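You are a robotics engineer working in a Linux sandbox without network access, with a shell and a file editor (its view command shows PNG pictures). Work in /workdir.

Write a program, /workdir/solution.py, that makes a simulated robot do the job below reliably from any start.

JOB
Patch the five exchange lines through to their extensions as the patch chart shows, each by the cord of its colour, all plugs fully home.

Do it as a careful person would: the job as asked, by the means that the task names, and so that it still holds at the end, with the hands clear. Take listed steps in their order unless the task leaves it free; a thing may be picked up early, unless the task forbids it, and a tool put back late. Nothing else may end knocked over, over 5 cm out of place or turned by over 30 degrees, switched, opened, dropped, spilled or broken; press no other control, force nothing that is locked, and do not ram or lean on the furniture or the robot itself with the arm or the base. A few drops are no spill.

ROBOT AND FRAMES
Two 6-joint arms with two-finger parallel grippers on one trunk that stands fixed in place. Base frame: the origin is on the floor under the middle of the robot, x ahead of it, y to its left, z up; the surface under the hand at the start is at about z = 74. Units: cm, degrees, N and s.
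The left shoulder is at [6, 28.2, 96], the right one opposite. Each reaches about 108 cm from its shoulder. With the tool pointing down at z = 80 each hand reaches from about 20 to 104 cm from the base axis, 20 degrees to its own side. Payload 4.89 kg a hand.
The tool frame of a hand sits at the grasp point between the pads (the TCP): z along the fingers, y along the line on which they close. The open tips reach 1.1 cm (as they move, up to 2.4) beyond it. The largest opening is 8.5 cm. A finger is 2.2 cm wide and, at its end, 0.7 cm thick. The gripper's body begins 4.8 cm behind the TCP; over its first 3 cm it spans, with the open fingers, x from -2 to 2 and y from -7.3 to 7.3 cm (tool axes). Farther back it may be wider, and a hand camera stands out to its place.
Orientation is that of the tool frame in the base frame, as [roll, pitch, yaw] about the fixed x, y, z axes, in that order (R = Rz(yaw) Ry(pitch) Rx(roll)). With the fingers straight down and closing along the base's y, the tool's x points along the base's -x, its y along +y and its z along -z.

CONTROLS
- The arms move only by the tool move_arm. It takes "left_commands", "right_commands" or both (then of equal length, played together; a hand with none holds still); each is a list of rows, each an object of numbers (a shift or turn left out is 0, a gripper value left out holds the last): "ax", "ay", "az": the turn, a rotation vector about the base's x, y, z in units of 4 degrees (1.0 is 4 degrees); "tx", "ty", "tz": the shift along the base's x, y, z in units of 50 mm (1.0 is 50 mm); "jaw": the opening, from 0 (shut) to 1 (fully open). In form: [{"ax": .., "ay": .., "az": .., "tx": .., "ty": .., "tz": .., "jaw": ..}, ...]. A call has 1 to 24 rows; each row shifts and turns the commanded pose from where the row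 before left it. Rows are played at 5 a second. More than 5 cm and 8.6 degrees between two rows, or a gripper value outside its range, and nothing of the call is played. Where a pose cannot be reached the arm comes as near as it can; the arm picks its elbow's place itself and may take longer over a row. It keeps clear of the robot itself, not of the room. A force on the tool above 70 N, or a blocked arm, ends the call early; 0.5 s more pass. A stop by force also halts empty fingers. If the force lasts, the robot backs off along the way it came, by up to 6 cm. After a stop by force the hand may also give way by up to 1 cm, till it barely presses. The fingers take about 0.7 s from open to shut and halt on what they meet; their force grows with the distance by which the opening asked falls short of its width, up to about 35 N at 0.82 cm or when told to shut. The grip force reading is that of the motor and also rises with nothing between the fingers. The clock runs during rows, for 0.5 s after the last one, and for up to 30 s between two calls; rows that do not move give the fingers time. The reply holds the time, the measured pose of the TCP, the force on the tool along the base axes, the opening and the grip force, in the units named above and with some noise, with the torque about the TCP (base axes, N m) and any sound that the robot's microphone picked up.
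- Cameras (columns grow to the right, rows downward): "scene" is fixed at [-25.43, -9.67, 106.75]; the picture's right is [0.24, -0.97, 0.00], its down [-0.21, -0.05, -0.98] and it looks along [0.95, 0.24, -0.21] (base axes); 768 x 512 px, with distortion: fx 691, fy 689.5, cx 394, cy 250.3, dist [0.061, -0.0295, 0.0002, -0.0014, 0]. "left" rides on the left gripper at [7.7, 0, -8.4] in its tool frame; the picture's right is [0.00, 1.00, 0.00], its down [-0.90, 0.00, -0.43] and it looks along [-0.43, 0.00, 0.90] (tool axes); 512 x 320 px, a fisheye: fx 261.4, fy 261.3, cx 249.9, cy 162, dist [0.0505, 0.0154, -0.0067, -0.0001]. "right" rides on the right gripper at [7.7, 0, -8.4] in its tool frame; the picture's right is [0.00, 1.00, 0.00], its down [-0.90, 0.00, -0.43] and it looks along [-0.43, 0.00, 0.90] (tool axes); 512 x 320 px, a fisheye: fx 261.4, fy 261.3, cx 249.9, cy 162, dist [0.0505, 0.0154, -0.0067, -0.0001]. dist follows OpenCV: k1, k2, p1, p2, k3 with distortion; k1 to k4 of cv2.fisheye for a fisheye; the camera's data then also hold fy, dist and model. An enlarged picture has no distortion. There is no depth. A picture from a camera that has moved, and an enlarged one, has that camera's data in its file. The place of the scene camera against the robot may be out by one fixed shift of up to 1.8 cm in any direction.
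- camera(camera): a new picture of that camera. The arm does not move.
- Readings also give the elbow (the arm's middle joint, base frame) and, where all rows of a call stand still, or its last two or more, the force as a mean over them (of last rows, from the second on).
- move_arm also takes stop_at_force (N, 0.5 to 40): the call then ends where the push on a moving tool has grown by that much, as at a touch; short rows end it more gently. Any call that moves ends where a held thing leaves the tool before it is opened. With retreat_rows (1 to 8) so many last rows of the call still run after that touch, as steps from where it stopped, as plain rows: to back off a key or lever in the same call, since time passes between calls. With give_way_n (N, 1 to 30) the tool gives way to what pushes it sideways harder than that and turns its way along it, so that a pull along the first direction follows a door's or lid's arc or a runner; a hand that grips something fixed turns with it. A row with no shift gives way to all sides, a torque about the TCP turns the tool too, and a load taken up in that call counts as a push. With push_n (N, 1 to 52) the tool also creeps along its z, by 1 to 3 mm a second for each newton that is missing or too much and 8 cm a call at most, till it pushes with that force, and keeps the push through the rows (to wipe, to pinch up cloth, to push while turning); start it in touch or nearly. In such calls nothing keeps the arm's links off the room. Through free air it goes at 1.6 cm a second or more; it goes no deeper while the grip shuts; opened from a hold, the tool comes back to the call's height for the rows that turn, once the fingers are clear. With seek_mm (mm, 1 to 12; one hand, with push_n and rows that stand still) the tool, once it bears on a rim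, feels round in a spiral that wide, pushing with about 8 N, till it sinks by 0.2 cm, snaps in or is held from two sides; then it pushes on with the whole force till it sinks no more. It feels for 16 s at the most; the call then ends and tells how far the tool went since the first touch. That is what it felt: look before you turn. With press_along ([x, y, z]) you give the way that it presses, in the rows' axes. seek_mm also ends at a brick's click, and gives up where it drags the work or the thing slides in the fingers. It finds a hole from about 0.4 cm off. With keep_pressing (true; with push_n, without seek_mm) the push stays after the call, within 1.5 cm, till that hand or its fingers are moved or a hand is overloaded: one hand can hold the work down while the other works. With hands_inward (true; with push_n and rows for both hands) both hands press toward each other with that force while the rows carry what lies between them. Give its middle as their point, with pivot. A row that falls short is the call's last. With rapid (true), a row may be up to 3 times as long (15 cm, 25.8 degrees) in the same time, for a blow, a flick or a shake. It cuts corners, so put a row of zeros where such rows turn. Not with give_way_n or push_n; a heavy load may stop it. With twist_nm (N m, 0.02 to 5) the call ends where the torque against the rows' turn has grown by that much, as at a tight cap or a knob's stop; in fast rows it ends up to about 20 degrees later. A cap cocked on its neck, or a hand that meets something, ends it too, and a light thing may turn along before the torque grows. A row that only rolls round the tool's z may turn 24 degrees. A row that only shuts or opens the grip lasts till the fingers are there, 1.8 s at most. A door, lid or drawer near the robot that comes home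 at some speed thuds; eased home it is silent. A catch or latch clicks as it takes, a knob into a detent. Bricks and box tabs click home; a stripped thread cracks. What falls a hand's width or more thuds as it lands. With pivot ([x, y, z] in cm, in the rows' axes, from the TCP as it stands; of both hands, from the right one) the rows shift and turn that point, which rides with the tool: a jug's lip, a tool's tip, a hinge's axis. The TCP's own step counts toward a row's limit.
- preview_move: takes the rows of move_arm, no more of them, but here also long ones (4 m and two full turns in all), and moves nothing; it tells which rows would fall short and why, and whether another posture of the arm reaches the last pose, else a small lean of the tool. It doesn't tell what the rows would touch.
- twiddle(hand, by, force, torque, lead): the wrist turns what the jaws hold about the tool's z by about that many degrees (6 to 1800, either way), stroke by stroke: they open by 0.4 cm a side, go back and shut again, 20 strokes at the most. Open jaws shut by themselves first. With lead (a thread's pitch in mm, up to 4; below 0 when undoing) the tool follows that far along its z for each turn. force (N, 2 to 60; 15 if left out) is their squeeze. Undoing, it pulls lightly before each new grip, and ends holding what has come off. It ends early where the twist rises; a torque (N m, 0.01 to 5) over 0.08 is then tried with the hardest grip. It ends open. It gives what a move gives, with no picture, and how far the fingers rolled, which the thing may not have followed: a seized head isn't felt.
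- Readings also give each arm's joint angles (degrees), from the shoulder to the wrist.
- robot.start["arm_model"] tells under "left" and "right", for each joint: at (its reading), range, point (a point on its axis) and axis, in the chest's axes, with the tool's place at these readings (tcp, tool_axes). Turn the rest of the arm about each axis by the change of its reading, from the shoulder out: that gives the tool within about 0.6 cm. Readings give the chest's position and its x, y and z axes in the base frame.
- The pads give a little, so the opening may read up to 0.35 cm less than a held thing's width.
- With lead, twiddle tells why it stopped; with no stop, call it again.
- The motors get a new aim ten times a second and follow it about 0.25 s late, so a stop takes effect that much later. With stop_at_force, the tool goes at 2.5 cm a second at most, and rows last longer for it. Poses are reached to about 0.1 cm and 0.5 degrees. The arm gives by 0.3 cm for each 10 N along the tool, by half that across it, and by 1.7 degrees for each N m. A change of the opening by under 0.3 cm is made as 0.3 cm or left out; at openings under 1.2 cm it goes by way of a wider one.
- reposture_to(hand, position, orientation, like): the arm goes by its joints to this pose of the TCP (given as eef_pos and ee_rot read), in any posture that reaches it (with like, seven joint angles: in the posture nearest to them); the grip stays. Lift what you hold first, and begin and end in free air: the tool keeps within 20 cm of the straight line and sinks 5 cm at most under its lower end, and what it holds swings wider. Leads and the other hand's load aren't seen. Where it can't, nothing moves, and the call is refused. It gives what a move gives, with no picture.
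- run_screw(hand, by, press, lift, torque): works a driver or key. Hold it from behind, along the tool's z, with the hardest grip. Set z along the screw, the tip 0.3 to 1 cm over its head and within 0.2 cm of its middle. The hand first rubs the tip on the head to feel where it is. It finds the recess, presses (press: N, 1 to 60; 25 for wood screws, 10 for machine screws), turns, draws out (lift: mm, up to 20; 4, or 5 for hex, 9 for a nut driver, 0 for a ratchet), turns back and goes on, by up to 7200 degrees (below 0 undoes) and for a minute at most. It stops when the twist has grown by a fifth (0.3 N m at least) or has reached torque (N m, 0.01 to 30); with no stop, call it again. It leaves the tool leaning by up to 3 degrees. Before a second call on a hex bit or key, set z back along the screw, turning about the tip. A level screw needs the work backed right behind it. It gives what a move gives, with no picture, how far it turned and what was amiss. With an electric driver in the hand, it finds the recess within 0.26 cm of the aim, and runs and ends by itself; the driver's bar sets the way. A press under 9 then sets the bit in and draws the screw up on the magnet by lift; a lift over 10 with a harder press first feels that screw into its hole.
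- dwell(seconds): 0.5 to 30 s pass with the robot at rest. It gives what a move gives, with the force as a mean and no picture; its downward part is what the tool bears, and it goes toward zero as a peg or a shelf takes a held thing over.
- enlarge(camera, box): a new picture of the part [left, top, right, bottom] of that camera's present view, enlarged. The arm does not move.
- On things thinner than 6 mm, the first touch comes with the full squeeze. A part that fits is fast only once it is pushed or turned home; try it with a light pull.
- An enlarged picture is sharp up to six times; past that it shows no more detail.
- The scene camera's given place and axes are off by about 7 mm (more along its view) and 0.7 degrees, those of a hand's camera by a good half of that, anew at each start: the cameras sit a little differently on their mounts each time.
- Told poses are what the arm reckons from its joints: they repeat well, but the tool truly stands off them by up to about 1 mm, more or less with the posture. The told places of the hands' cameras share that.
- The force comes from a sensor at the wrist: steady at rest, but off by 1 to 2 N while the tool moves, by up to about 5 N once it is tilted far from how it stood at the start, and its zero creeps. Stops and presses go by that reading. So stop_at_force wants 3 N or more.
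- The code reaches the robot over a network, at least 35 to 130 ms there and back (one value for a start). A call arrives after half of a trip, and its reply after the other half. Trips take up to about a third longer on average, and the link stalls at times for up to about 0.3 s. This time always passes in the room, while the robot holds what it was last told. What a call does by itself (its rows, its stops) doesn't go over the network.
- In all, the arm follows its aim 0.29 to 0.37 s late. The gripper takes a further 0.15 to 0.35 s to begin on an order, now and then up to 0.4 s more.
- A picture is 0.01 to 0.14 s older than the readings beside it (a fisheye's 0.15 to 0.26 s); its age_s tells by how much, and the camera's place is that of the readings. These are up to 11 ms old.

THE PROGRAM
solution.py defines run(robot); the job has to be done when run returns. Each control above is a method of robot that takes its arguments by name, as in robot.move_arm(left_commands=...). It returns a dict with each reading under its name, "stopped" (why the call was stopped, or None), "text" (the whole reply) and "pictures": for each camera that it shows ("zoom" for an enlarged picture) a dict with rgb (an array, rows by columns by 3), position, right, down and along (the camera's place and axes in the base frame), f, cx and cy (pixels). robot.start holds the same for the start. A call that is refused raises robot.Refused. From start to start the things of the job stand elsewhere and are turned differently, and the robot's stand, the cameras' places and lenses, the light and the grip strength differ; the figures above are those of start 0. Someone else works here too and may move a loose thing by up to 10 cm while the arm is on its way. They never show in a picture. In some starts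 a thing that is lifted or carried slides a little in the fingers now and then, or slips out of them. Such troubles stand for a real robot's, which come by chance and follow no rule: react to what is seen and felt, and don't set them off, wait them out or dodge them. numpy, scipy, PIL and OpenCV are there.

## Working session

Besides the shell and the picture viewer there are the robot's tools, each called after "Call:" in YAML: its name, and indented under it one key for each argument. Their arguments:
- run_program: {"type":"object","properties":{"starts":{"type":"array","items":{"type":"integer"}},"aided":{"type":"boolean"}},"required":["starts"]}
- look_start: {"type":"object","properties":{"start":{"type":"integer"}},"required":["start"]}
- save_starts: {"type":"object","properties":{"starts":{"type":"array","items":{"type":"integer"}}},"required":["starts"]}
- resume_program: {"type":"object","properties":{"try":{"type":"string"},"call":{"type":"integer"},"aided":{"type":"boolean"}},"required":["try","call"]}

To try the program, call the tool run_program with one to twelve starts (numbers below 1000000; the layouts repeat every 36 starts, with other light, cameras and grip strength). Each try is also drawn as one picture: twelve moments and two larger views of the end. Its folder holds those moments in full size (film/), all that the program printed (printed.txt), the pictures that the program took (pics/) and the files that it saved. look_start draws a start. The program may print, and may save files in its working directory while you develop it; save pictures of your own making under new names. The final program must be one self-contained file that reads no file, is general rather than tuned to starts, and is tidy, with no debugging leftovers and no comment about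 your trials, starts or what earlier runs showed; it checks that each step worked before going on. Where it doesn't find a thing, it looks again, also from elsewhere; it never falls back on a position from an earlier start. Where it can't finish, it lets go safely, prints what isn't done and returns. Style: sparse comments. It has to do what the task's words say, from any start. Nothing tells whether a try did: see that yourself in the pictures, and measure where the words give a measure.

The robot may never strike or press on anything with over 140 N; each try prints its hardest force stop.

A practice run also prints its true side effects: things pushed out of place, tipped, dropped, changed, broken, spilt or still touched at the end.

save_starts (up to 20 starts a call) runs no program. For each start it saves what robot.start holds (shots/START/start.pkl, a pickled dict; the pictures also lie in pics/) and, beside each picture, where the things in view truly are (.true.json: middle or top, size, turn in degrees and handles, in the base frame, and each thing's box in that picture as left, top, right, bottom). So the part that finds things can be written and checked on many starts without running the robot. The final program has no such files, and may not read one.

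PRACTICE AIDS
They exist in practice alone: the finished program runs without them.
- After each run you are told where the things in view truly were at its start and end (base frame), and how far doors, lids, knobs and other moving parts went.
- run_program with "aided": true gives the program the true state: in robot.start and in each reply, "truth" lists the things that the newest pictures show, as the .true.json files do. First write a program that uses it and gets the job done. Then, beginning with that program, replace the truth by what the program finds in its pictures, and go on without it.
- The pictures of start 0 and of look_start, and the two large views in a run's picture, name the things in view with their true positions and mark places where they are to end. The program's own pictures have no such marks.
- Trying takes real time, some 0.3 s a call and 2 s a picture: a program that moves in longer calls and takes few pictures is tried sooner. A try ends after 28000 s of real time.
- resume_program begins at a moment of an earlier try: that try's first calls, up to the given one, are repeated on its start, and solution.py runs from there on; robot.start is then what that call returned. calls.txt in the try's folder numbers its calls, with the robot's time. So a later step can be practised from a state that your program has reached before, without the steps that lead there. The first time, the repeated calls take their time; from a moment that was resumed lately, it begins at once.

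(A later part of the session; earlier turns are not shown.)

View /workdir/view/scenes0.png

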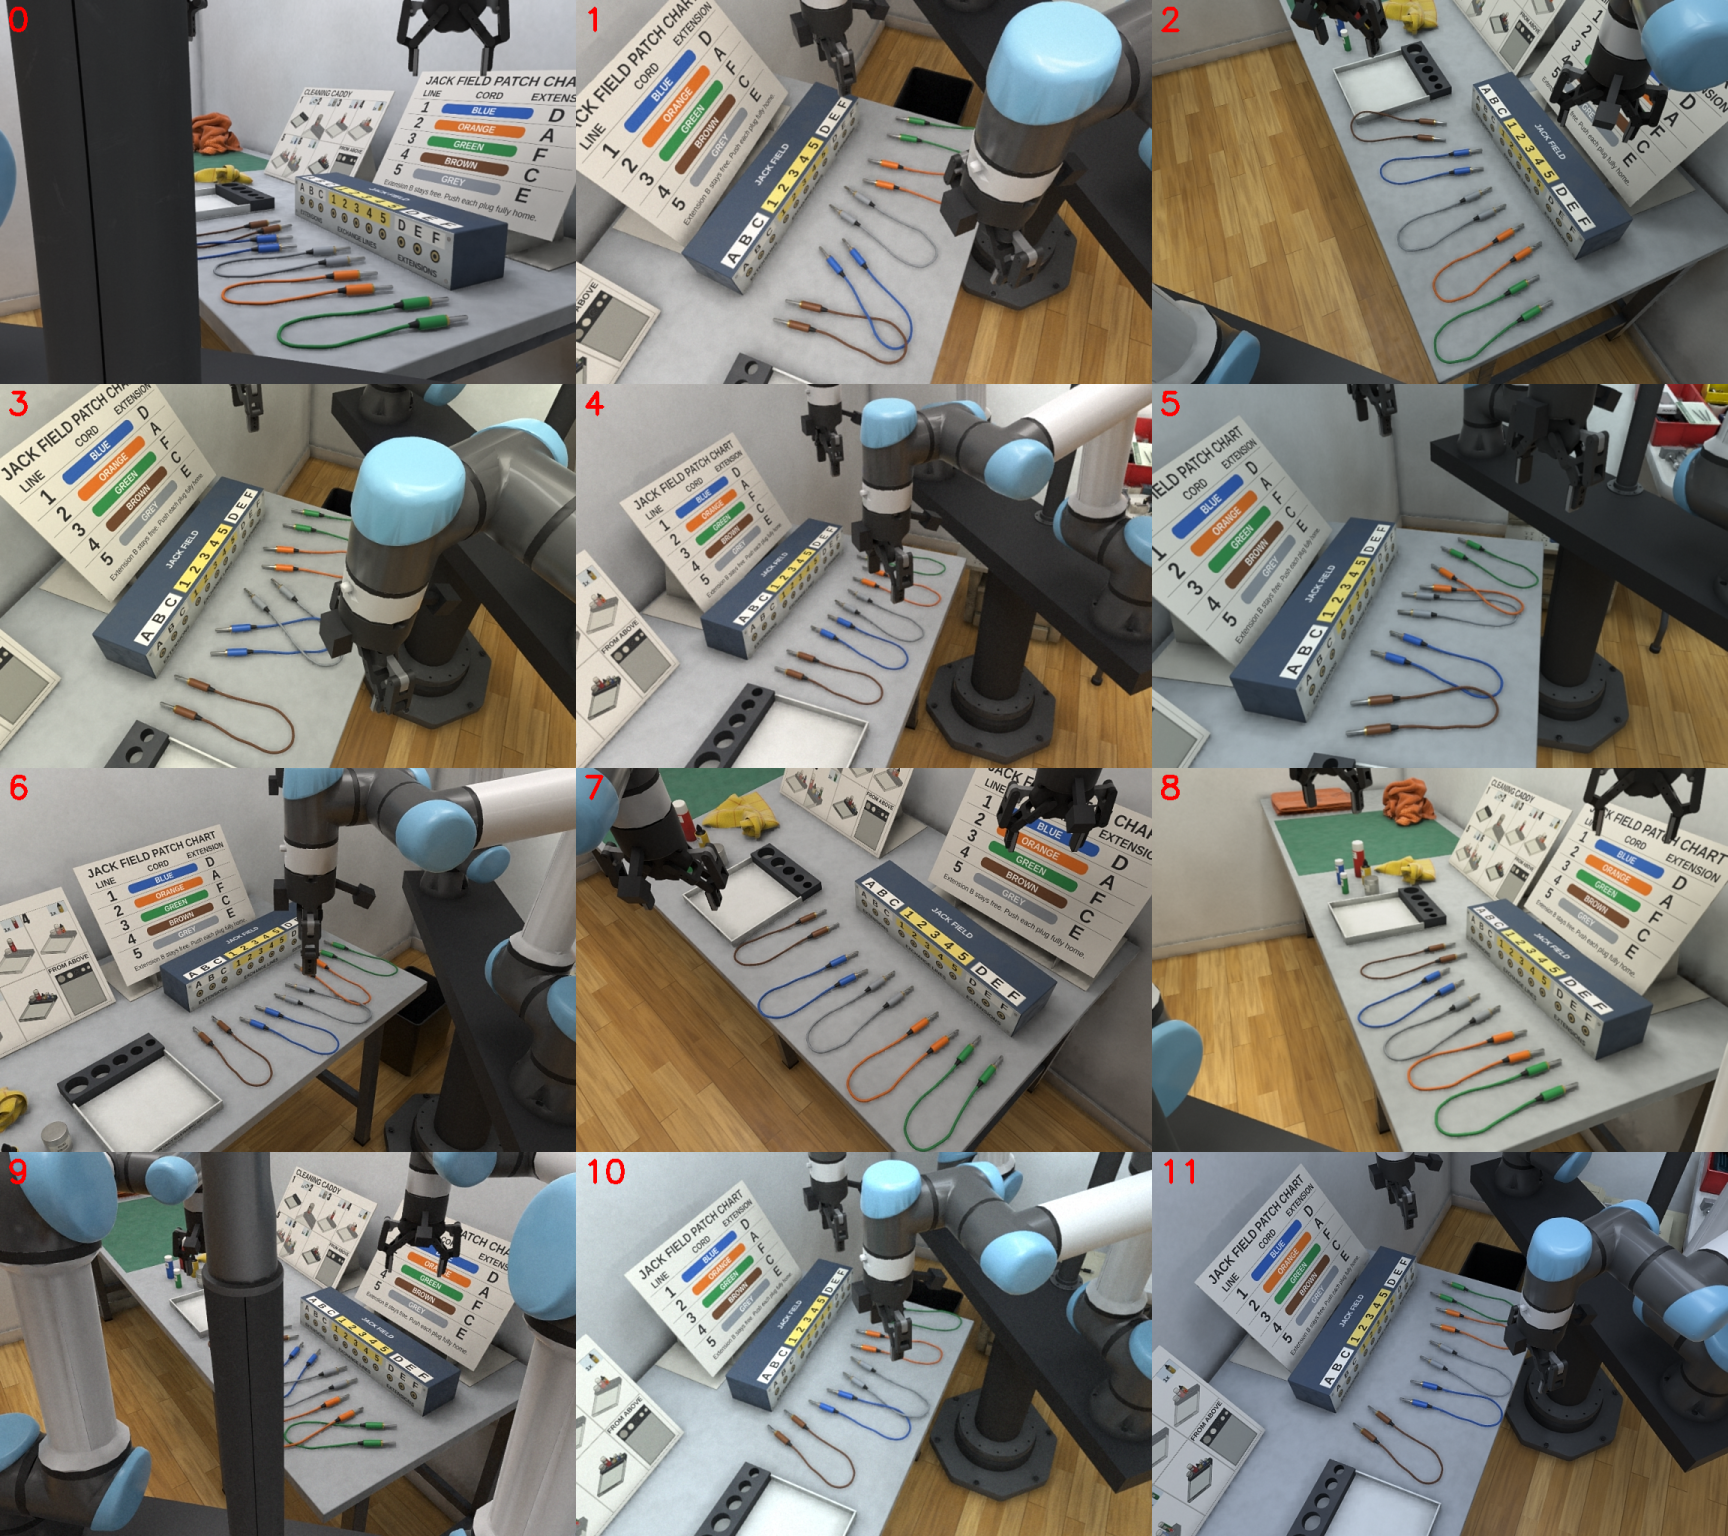

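View /workdir/view/scenes1.png

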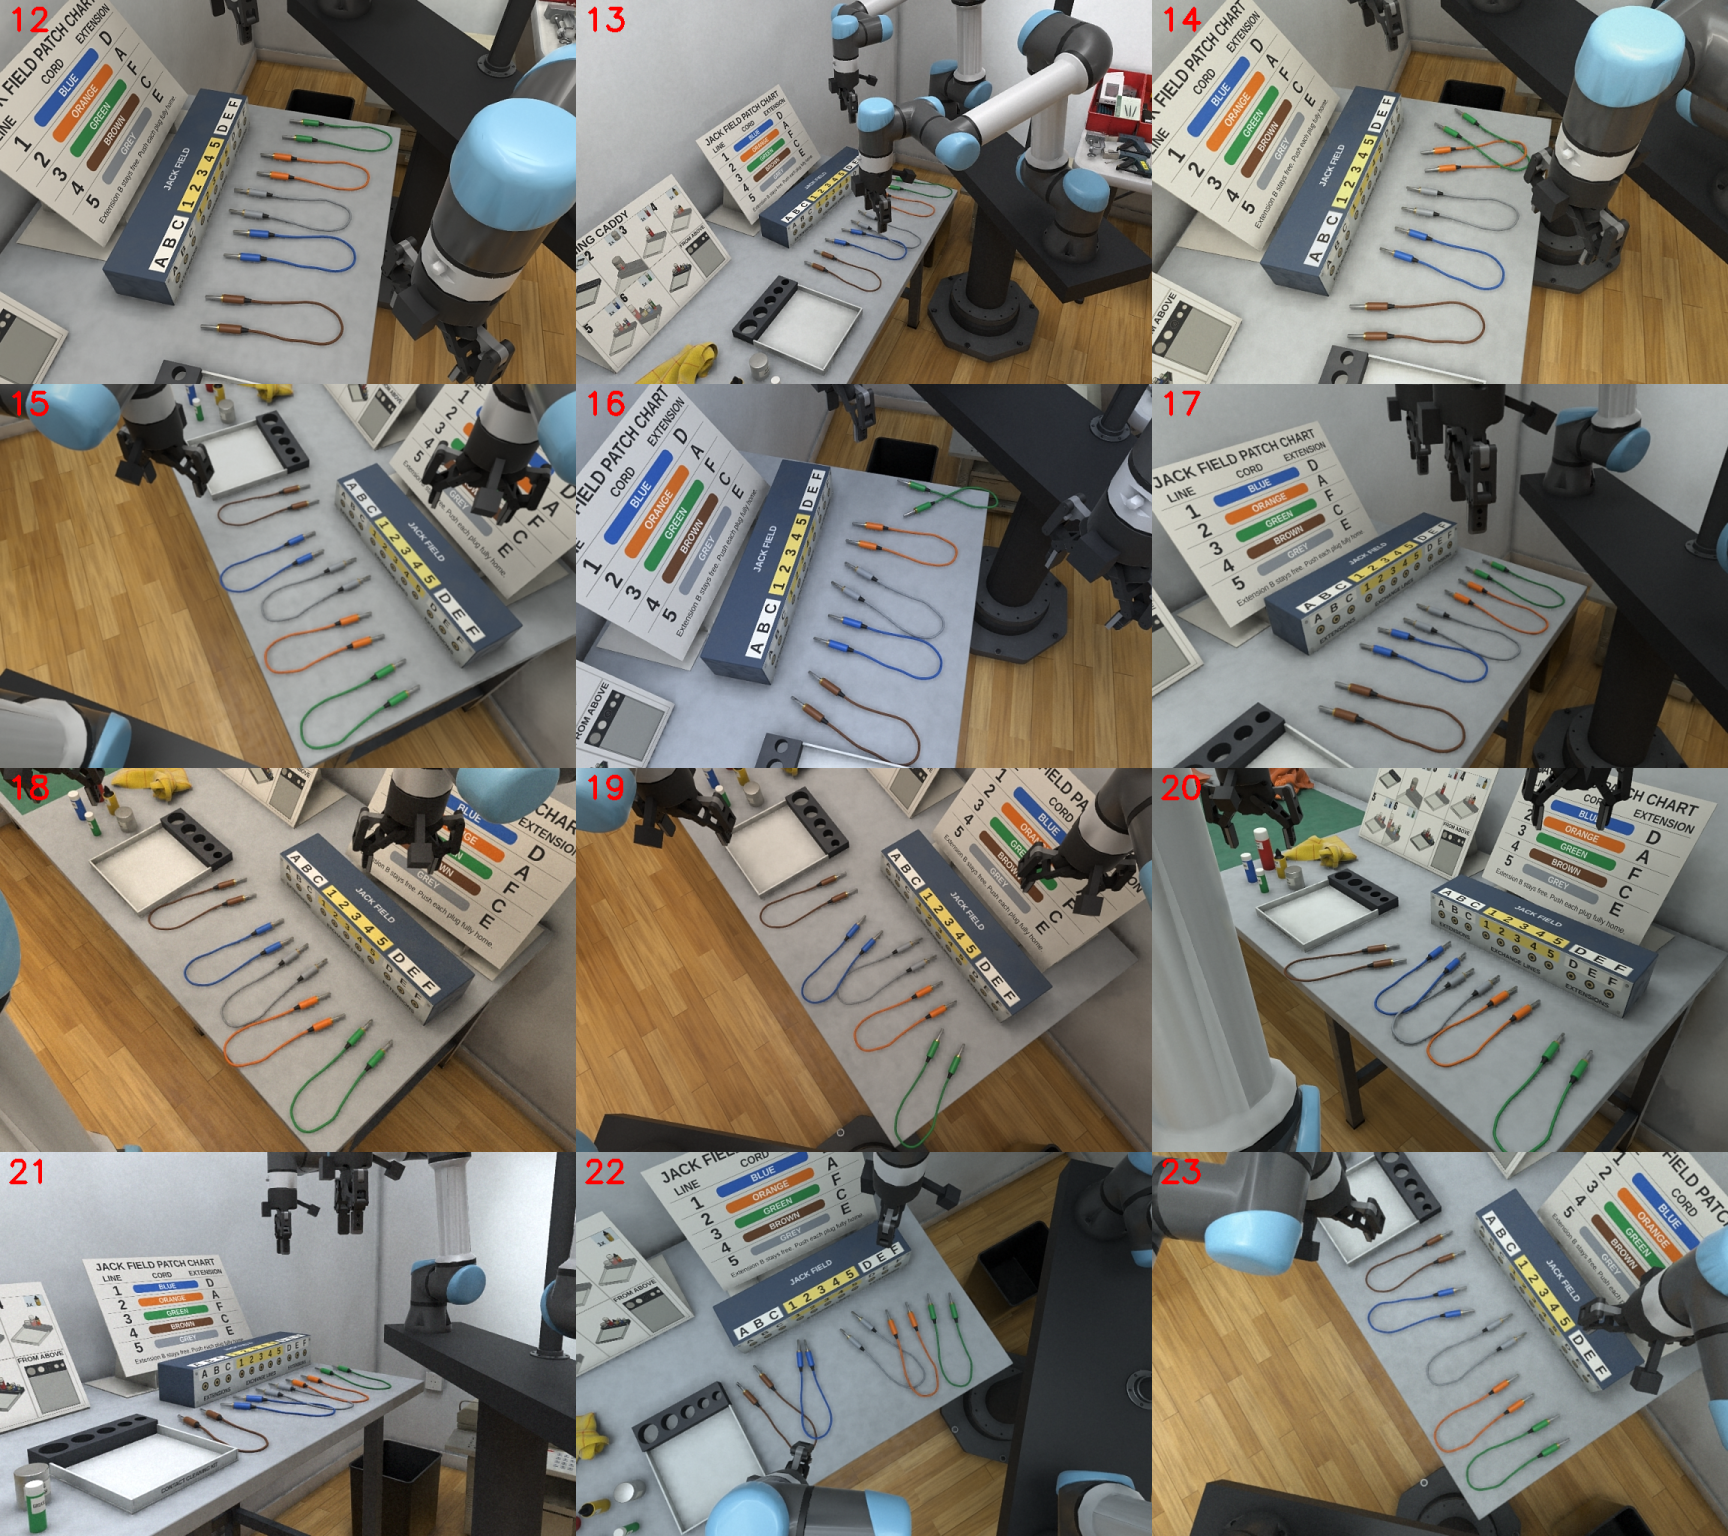

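View /workdir/view/scenes2.png

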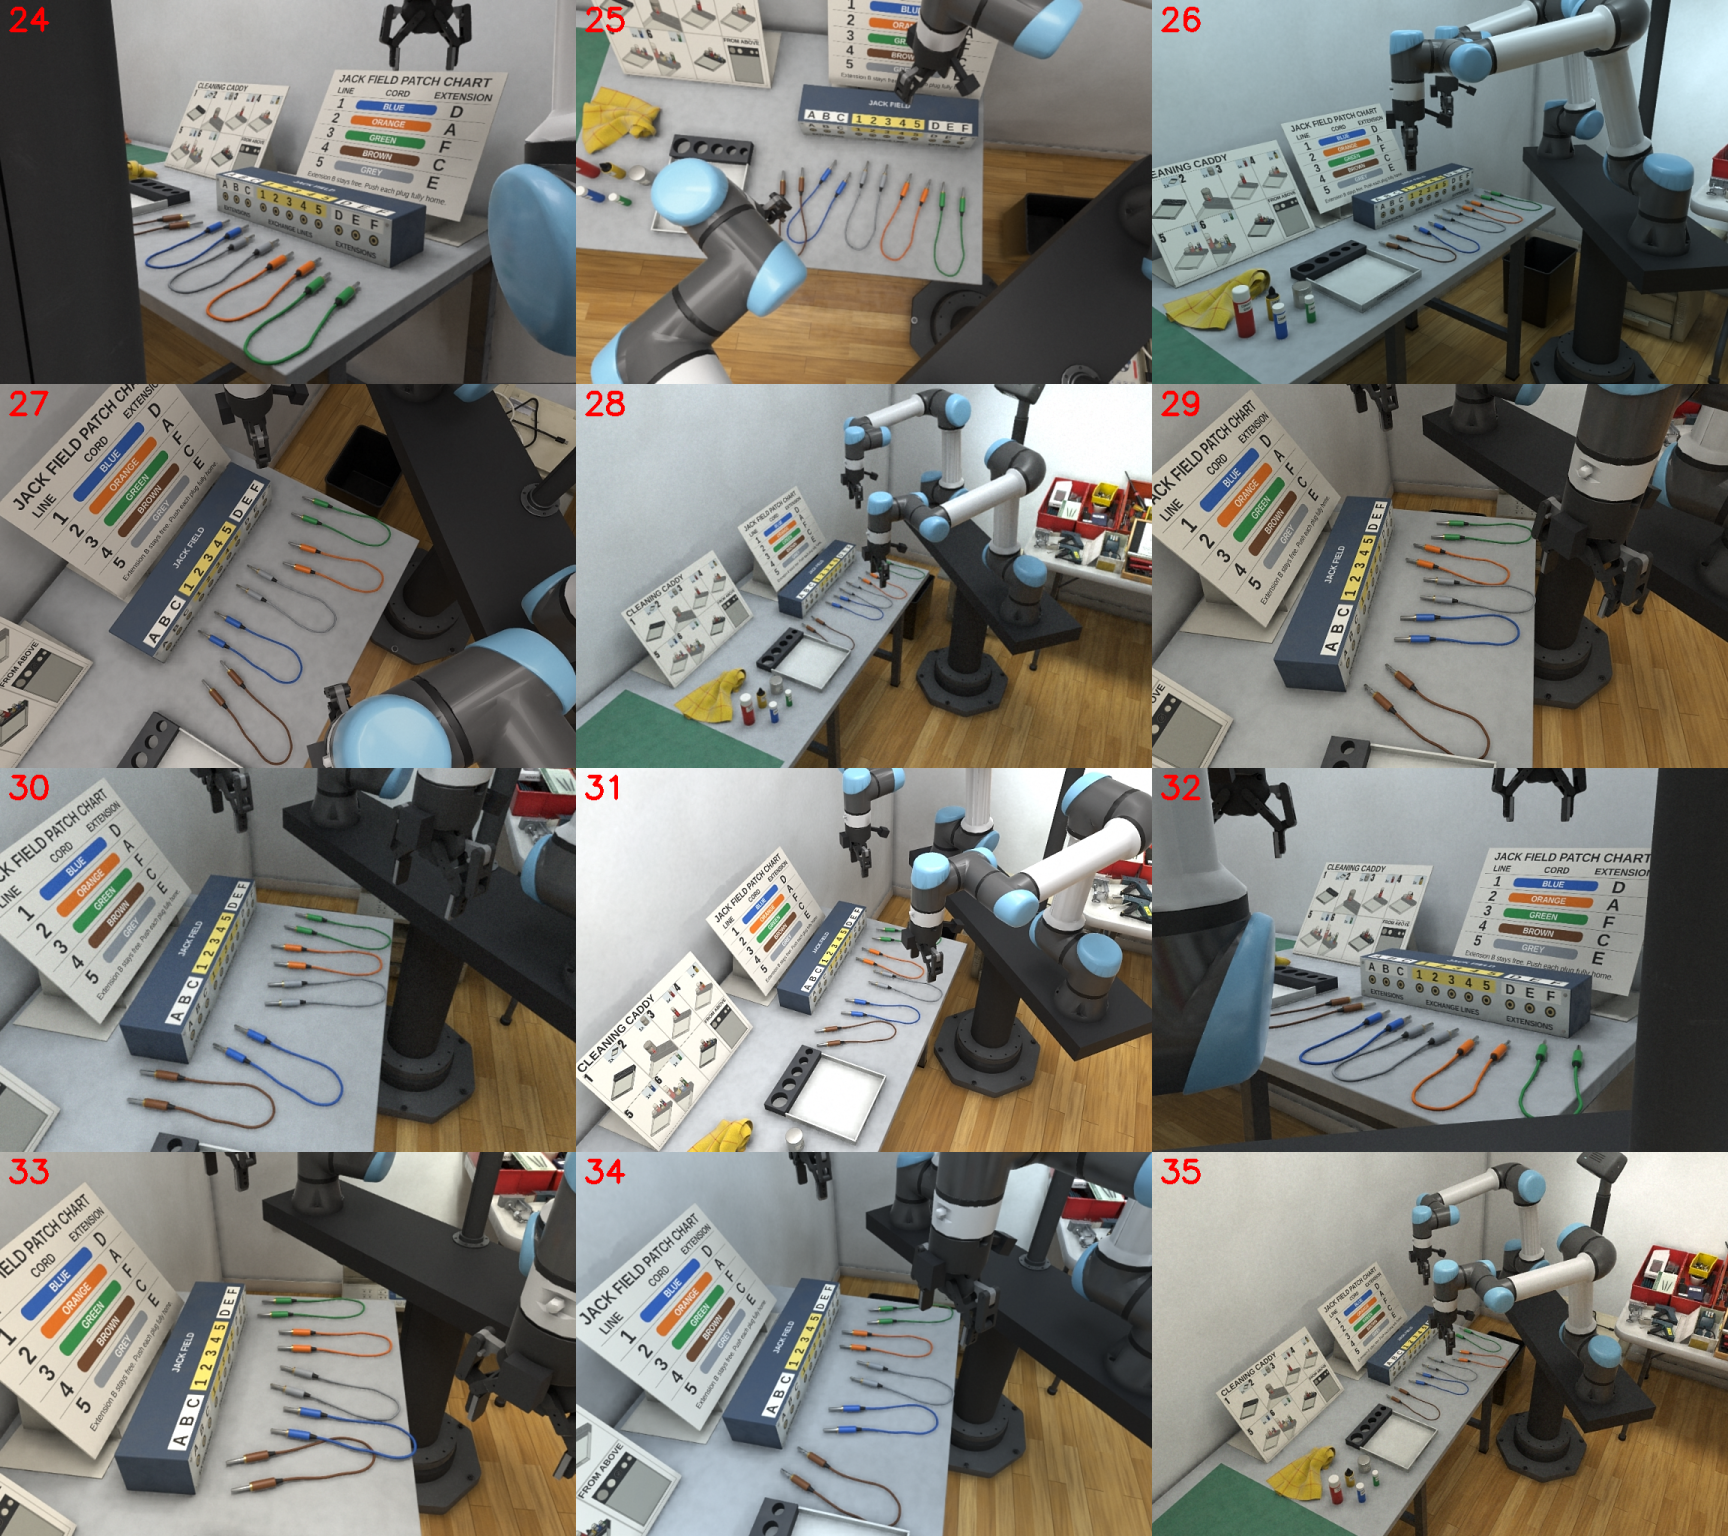

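```bash
cd /workdir; cat > solution.py <<'E'
import numpy as np, pickle, time
from scipy.spatial.transform import Rotation as Ro

def rot(rpy): return Ro.from_euler('xyz', rpy, degrees=True).as_matrix()
def tool(yaw, lean):
    c, s = np.cos(np.radians(yaw)), np.sin(np.radians(yaw))
    f = np.array([c, s, 0]); u = np.array([0, 0, 1.0])
    a = np.radians(lean)
    z = f*np.sin(a) - u*np.cos(a); x = -f*np.cos(a) - u*np.sin(a)
    return np.column_stack([x, np.cross(z, x), z])

class Bot:
    def __init__(s, robot): s.r = robot; s.last = robot.start
    def pose(s, h): return np.array(s.last[h+'_eef_pos']), rot(s.last[h+'_ee_rot'])
    def go(s, h, p, R, step=4.0, jaw=None, **kw):
        p0, R0 = s.pose(h)
        d = np.array(p)-p0; w = Ro.from_matrix(R@R0.T).as_rotvec(degrees=True)
        n = int(max(1, np.ceil(np.linalg.norm(d)/step), np.ceil(np.linalg.norm(w)/8)))
        row = dict(zip(['tx','ty','tz','ax','ay','az'], map(float, np.r_[d/n/5, w/n/4])))
        if jaw is not None: row['jaw'] = jaw
        rows = [row]*n
        while rows:
            s.last = s.r.move_arm(**{h+'_commands': rows[:24]}, **kw); rows = rows[24:]
        p1, R1 = s.pose(h)
        print('go', h, np.round(p1-p, 2), Ro.from_matrix(R1@R.T).as_rotvec(degrees=True).round(2), s.last['stopped'], s.last['clock'], list(s.last.get('pictures', {})))

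def run(robot):
    b = Bot(robot)
    print([k for k in dir(robot) if not k.startswith('_')])
    tr = robot.start['truth']
    print(tr)
    F = [t for t in tr if t['name'] == 'jack field'][0]
    c = np.array(F['centre']); yaw = F['yaw']+90
    f = np.array([np.cos(np.radians(yaw)), np.sin(np.radians(yaw)), 0]); l = np.array([-f[1], f[0], 0])
    face = c-5.5*f
    b.go('right', [40, -45, 112], tool(0, 0))
    print(b.last['text'])
    b.go('left', face-20*f+[0, 0, 30], tool(yaw, -20))
    p = robot.camera(camera='left'); print(p.keys(), p['text'])
    z = robot.enlarge(camera='left', box=[128, 80, 384, 240]); print(z['text'], {k: (v.shape if k == 'rgb' else v) for k, v in z['pictures']['zoom'].items()})
    z = robot.enlarge(camera='left', box=[0, 0, 512, 320]); print(z['text'], {k: (v.shape if k == 'rgb' else v) for k, v in z['pictures']['zoom'].items()})
    z = robot.enlarge(camera='left', box=[200, 100, 280, 180]); print(z['text'], {k: (v.shape if k == 'rgb' else v) for k, v in z['pictures']['zoom'].items()})
    b.go('left', face-20*f+[0, 0, 12], tool(yaw, 35))
    z = robot.enlarge(camera='left', box=[0, 0, 512, 320])
    z = robot.enlarge(camera='left', box=[170, 110, 330, 210])
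    b.go('left', face-8*f+[0, 0, 4], tool(yaw, 35), jaw=0.3)
    z = robot.enlarge(camera='left', box=[170, 110, 330, 210])
    z = robot.enlarge(camera='left', box=[170, 210, 330, 310])
    print(b.last['text'])
E
```

```text
(no output)
```

Call:
run_program:
  starts: [0]
  aided: true

```text
start 0: the program ran to its end; ended at 10 s after 12 calls; force stops 0; side effects: none; picture: runs/003_start0/film.png
truly, at the start (base frame, cm): patch cord middle [62.4, 27.9, 74.4]; jack plug middle [73.0, 21.2, 74.7], turned -136.0 degrees; jack plug middle [70.4, 17.8, 74.7], turned -130.0 degrees; patch cord middle [55.7, 26.7, 74.4]; jack plug middle [64.1, 16.5, 74.7], turned -150.0 degrees; jack plug middle [59.3, 14.6, 74.7], turned -152.0 degrees; patch cord middle [51.6, 14.6, 74.3]; jack plug middle [60.3, 5.2, 74.7], turned -150.0 degrees; jack plug middle [55.9, 2.1, 74.7], turned -150.0 degrees; patch cord middle [42.5, 9.7, 74.3]; jack plug middle [50.2, -0.4, 74.7], turned -155.0 degrees; jack plug middle [45.4, -3.0, 74.7], turned -155.0 degrees; patch cord middle [34.0, -0.9, 74.3]; jack plug middle [43.0, -10.7, 74.7], turned -149.0 degrees; jack plug middle [37.9, -12.8, 74.7], turned -149.0 degrees; jack field middle [70.3, -2.8, 78.4], turned -137.0 degrees
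truly, at the end (base frame, cm): patch cord middle [62.4, 27.9, 74.4]; jack plug middle [73.0, 21.2, 74.7], turned -136.0 degrees; jack plug middle [70.4, 17.8, 74.7], turned -130.0 degrees; patch cord middle [55.7, 26.7, 74.4]; jack plug middle [64.1, 16.5, 74.7], turned -150.0 degrees; jack plug middle [59.3, 14.6, 74.7], turned -152.0 degrees; patch cord middle [51.6, 14.6, 74.3]; jack plug middle [60.3, 5.2, 74.7], turned -150.0 degrees; jack plug middle [55.9, 2.1, 74.7], turned -150.0 degrees; patch cord middle [42.5, 9.7, 74.3]; jack plug middle [50.2, -0.4, 74.7], turned -155.0 degrees; jack plug middle [45.4, -3.0, 74.7], turned -155.0 degrees; patch cord middle [34.0, -0.9, 74.3]; jack plug middle [43.0, -10.7, 74.7], turned -149.0 degrees; jack plug middle [37.9, -12.8, 74.7], turned -149.0 degrees; jack field middle [70.3, -2.8, 78.4], turned -137.0 degrees
th: 8.53
left_grasp_force: 0.0
left_joint angles: [-0.2, -9.4, 0.0, 104.6, 95.2, 90.0, -0.2]
left_elbow: [-0.99, 41.33, 137.9]
right_eef_pos: [39.98, -44.88, 112.0]
right_ee_rot: [179.8, 0.1, 180.0]
right_wrist_force: [-0.2, 1.5, 0.4]
right_ft_torque: [-0.22, -0.02, -0.01]
right_gripper_width: 8.53
right_grasp_force: 0.0
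right_joint angles: [-28.2, -24.9, 0.0, 112.5, 87.7, 89.8, -28.2]
right_elbow: [-9.4, -32.91, 134.6]
right joints allow a turn about the tool's z of: [200.0, -140.0]
chest position: [-0.01, -0.02, 96.01]
chest axes: [[1.0, -0.0001, 0.0], [0.0001, 1.0, 0.0], [0.0, 0.0, 1.0]]
go left [-0.01  0.   -0.09] [ 0.15  0.14 -0.2 ] None 4.8 []
dict_keys(['stopped', 'text', 'taken', 'truth', 'pictures']) taken
1.81 times; it has an f, cx and cy of its own {'position': array([ 50.01,  19.01, 118.81]), 'right': array([0.7345, 0.6787, 0.0011]), 'down': array([ 0.6757, -0.7314,  0.0925]), 'along': array([ 0.0636, -0.0672, -0.9957]), 'f': 472.7, 'cx': 241.8, 'cy': 260.0, 'age_s': 0.195, 'rgb': (512, 512, 3)}
0.61 times; it has an f, cx and cy of its own {'position': array([ 50.  ,  19.03, 118.82]), 'right': array([0.7342, 0.6789, 0.0011]), 'down': array([ 0.6759, -0.7312,  0.0929]), 'along': array([ 0.0638, -0.0675, -0.9957]), 'f': 160.2, 'cx': 243.9, 'cy': 258.6, 'age_s': 0.188, 'rgb': (512, 512, 3)}
6.25 times; it has an f, cx and cy of its own {'position': array([ 49.99,  19.04, 118.82]), 'right': array([0.734 , 0.6792, 0.001 ]), 'down': array([ 0.6762, -0.7309,  0.0933]), 'along': array([ 0.0641, -0.0678, -0.9956]), 'f': 1632.6, 'cx': 319.7, 'cy': 397.9, 'age_s': 0.191, 'rgb': (512, 512, 3)}
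go left [0.   0.03 0.06] [-0.15 -0.14  0.4 ] None 7.3 []
go left [-0.   -0.04 -0.02] [-0.13 -0.01 -0.26] None 9.5 []
clock: 9.5
left_eef_pos: [61.09, 7.03, 82.38]
left_ee_rot: [-179.9, 35.1, 132.8]
left_wrist_force: [0.0, -1.8, 0.8]
left_ft_torque: [0.22, 0.05, 0.1]
left_gripper_width: 2.52
left_grasp_force: 0.1
left_joint angles: [13.5, 32.8, 0.0, 119.0, 182.1, 71.3, -28.6]
left_elbow: [28.28, 35.91, 131.69]
right_eef_pos: [39.97, -44.95, 112.01]
right_ee_rot: [180.0, 0.0, 180.0]
right_wrist_force: [0.0, 0.9, 0.3]
right_ft_torque: [-0.14, 0.01, -0.01]
right_gripper_width: 8.53
right_grasp_force: 0.1
right_joint angles: [-28.1, -24.8, 0.0, 112.4, 87.6, 90.0, -28.1]
right_elbow: [-9.41, -32.99, 134.59]
left joints allow a turn about the tool's z of: [140.0, -200.0]
chest position: [-0.01, -0.02, 96.01]
chest axes: [[1.0, 0.0, 0.0], [0.0, 1.0, 0.0], [0.0, 0.0, 1.0]]
```

```bash
cd /workdir; ls -R runs/003_start0; cat runs/003_start0/calls.txt | cut -c1-200; head -c 600 runs/003_start0/printed.txt; python3 - <<'E'
from PIL import Image
import glob, numpy as np
fs=sorted(glob.glob('runs/003_start0/pics/*.png'))
print(fs)
ims=[Image.open(f).convert('RGB') for f in fs if 'zoom' in f]
M=Image.new('RGB',(512*4,1024))
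for i,im in enumerate(ims): M.paste(im,((i%4)*512,(i//4)*512))
M.save('view/a.png')
E
```

```text
runs/003_start0:
calls.txt
film
film.png
pics
printed.txt
solution.py

runs/003_start0/film:
00_0s.png
01_0s.png
02_0s.png
03_5s.png
04_5s.png
05_5s.png
06_5s.png
07_5s.png
08_5s.png
09_10s.png
10_10s.png
11_10s.png

runs/003_start0/pics:
000_left.json
000_left.png
000_right.json
000_right.png
000_scene.json
000_scene.png
003_left.json
003_left.png
004_zoom.json
004_zoom.png
005_zoom.json
005_zoom.png
006_zoom.json
006_zoom.png
009_zoom.json
009_zoom.png
010_zoom.json
010_zoom.png
012_zoom.json
012_zoom.png
013_zoom.json
013_zoom.png
1 2.7 s move_arm
2 4.8 s move_arm
3 4.8 s camera
4 4.9 s enlarge
5 5.0 s enlarge
6 5.0 s enlarge
7 7.3 s move_arm
8 7.3 s enlarge
9 7.4 s enlarge
10 9.5 s move_arm
11 9.6 s enlarge
12 9.6 s enlarge
['Refused', 'start']
[{'name': 'patch cord', 'centre': [62.4, 27.9, 74.4], 'corners': [[56.3, 30.8, 74.6], [67.4, 20.3, 74.7], [70.3, 24.0, 74.7], [59.0, 34.0, 74.7]], 'top_z': 74.8}, {'name': 'jack plug', 'centre': [73.0, 21.2, 74.7], 'size': [1.4, 1.4, 8.2], 'yaw': -136.0, 'tilt': 90, 'foot_top_z': [74.0, 75.5]}, {'name': 'jack plug', 'centre': [70.4, 17.8, 74.7], 'size': [1.4, 1.4, 8.2], 'yaw': -130.0, 'tilt': 90, 'foot_top_z': [73.9, 75.5]}, {'name': 'patch cord', 'centre': [55.7, 26.7, 74.4], 'corners': [[57.4, 18.0, 74.7], [62.2, 19.9, 74.8], [54.7, 33.7, 74.2], [51.0, 31.8, 74.2]], 'top['runs/003_start0/pics/000_left.png', 'runs/003_start0/pics/000_right.png', 'runs/003_start0/pics/000_scene.png', 'runs/003_start0/pics/003_left.png', 'runs/003_start0/pics/004_zoom.png', 'runs/003_start0/pics/005_zoom.png', 'runs/003_start0/pics/006_zoom.png', 'runs/003_start0/pics/009_zoom.png', 'runs/003_start0/pics/010_zoom.png', 'runs/003_start0/pics/012_zoom.png',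 'runs/003_start0/pics/013_zoom.png']
```

View /workdir/view/a.png

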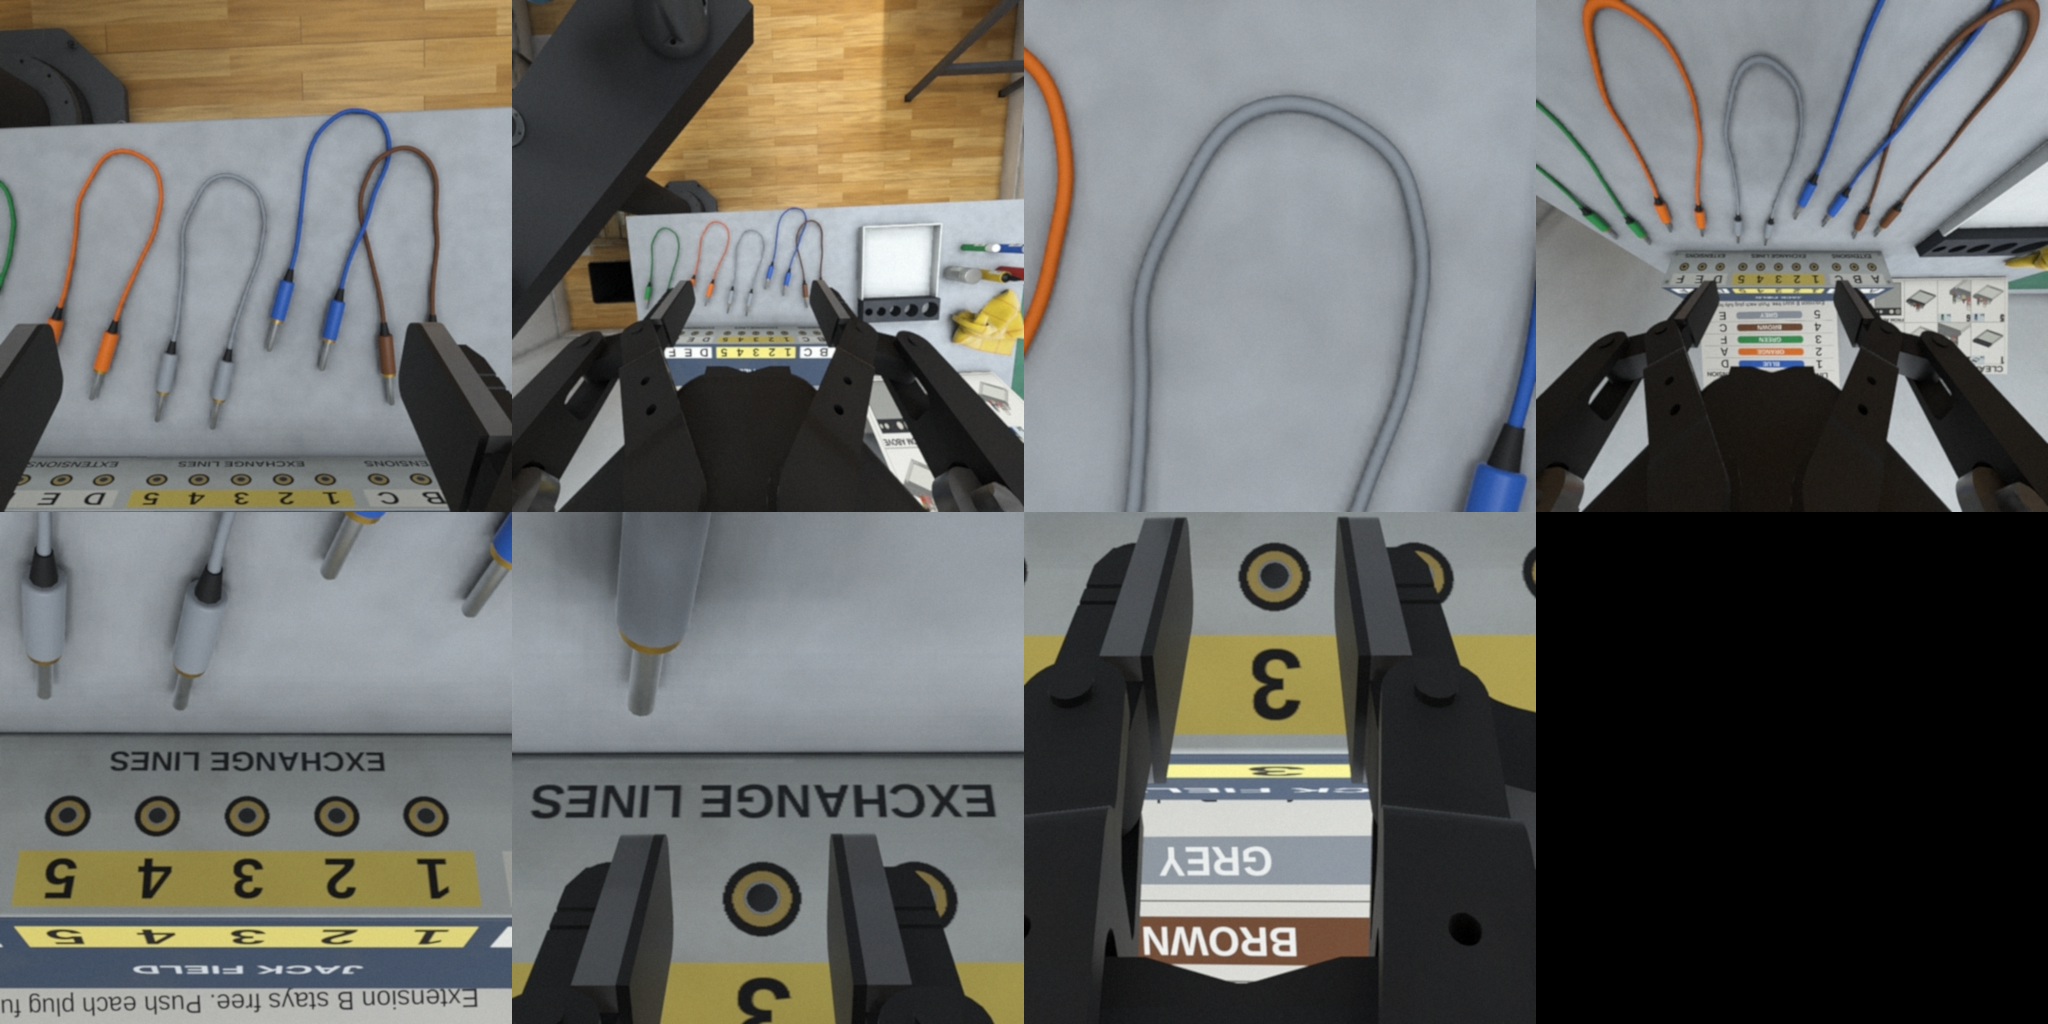

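```bash
cd /workdir; cat > dev/lib.py <<'E'
import numpy as np, json, cv2, glob, pickle
from PIL import Image
def load(path):
    d=json.load(open(path.replace('.png','.json')))
    d={k:(np.array(v) if isinstance(v,list) else v) for k,v in d.items()}
    d['rgb']=np.array(Image.open(path).convert('RGB'))
    return d
def project(p,P):
    Q=np.asarray(P,float)-p['position']
    x,y,z=Q@p['right'],Q@p['down'],Q@p['along']
    m=p.get('model')
    if m=='fisheye':
        r=np.hypot(x,y)+1e-12; t=np.arctan2(r,z); k=p['dist']
        s=t*(1+k[0]*t**2+k[1]*t**4+k[2]*t**6+k[3]*t**8)/r
        a,b=x*s,y*s
    else:
        a,b=x/z,y/z
        if m=='radial':
            k=p['dist'];r2=a*a+b*b;g=1+k[0]*r2+k[1]*r2**2+k[4]*r2**3
            a,b=a*g+2*k[2]*a*b+k[3]*(r2+2*a*a),b*g+k[2]*(r2+2*b*b)+2*k[3]*a*b
    return np.stack([p['cx']+p['f']*a,p['cy']+p.get('fy',p['f'])*b],-1)
def rect(p,o,u,v,ur,vr,res):
    U,V=np.meshgrid(np.arange(ur[0],ur[1],res),np.arange(vr[0],vr[1],res))
    px=project(p,o+U[...,None]*u+V[...,None]*v).astype(np.float32)
    return cv2.remap(p['rgb'],px[...,0],px[...,1],cv2.INTER_CUBIC)
def save(im,name): Image.fromarray(np.ascontiguousarray(im)).save('/workdir/view/'+name+'.png')
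def montage(ims,cols,name):
    h=max(i.shape[0] for i in ims);w=max(i.shape[1] for i in ims)
    M=np.zeros((h*((len(ims)+cols-1)//cols),w*cols,3),np.uint8)
    for k,i in enumerate(ims):
        if i.ndim==2: i=np.dstack([i]*3)
        M[k//cols*h:k//cols*h+i.shape[0],k%cols*w:k%cols*w+i.shape[1]]=i
    save(M,name)
E
cat > dev/t1.py <<'E'
from lib import *
R='/workdir/runs/003_start0/pics/'
yaw=np.radians(-47);f=np.array([np.cos(yaw),np.sin(yaw),0]);r=np.array([f[1],-f[0],0]);up=np.array([0,0,1.])
face=np.array([70.3,-2.8,78.4])-5.5*f
def grid(im,ur,vr,res,step=1):
    im=im.copy()
    for u in range(int(np.ceil(ur[0])),int(ur[1])+1,step):
        x=int(round((u-ur[0])/res)); cv2.line(im,(x,0),(x,8),(255,0,0),1); cv2.putText(im,str(u),(x,20),0,0.35,(255,0,0))
    for v in range(int(np.ceil(vr[0])),int(vr[1])+1,step):
        y=int(round((v-vr[0])/res)); cv2.line(im,(0,y),(8,y),(255,0,0),1); cv2.putText(im,str(v),(10,y+4),0,0.35,(255,0,0))
    return im
a=[grid(rect(load(R+n),face,r,-up,(-25,25),(-6,6),1/32),(-25,25),(-6,6),1/32) for n in ['009_zoom.png','010_zoom.png']]
c=np.array([55.9,2.1,74.7]);y=np.radians(-60);d=np.array([np.cos(y),np.sin(y),0]);n=np.array([d[1],-d[0],0])
a.append(grid(rect(load(R+'004_zoom.png'),c,d,n,(-10,10),(-3,2),1/80),(-10,10),(-3,2),1/80))
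montage(a,1,'a')
E
cd dev; python3 t1.py
```

```text
(no output)
```

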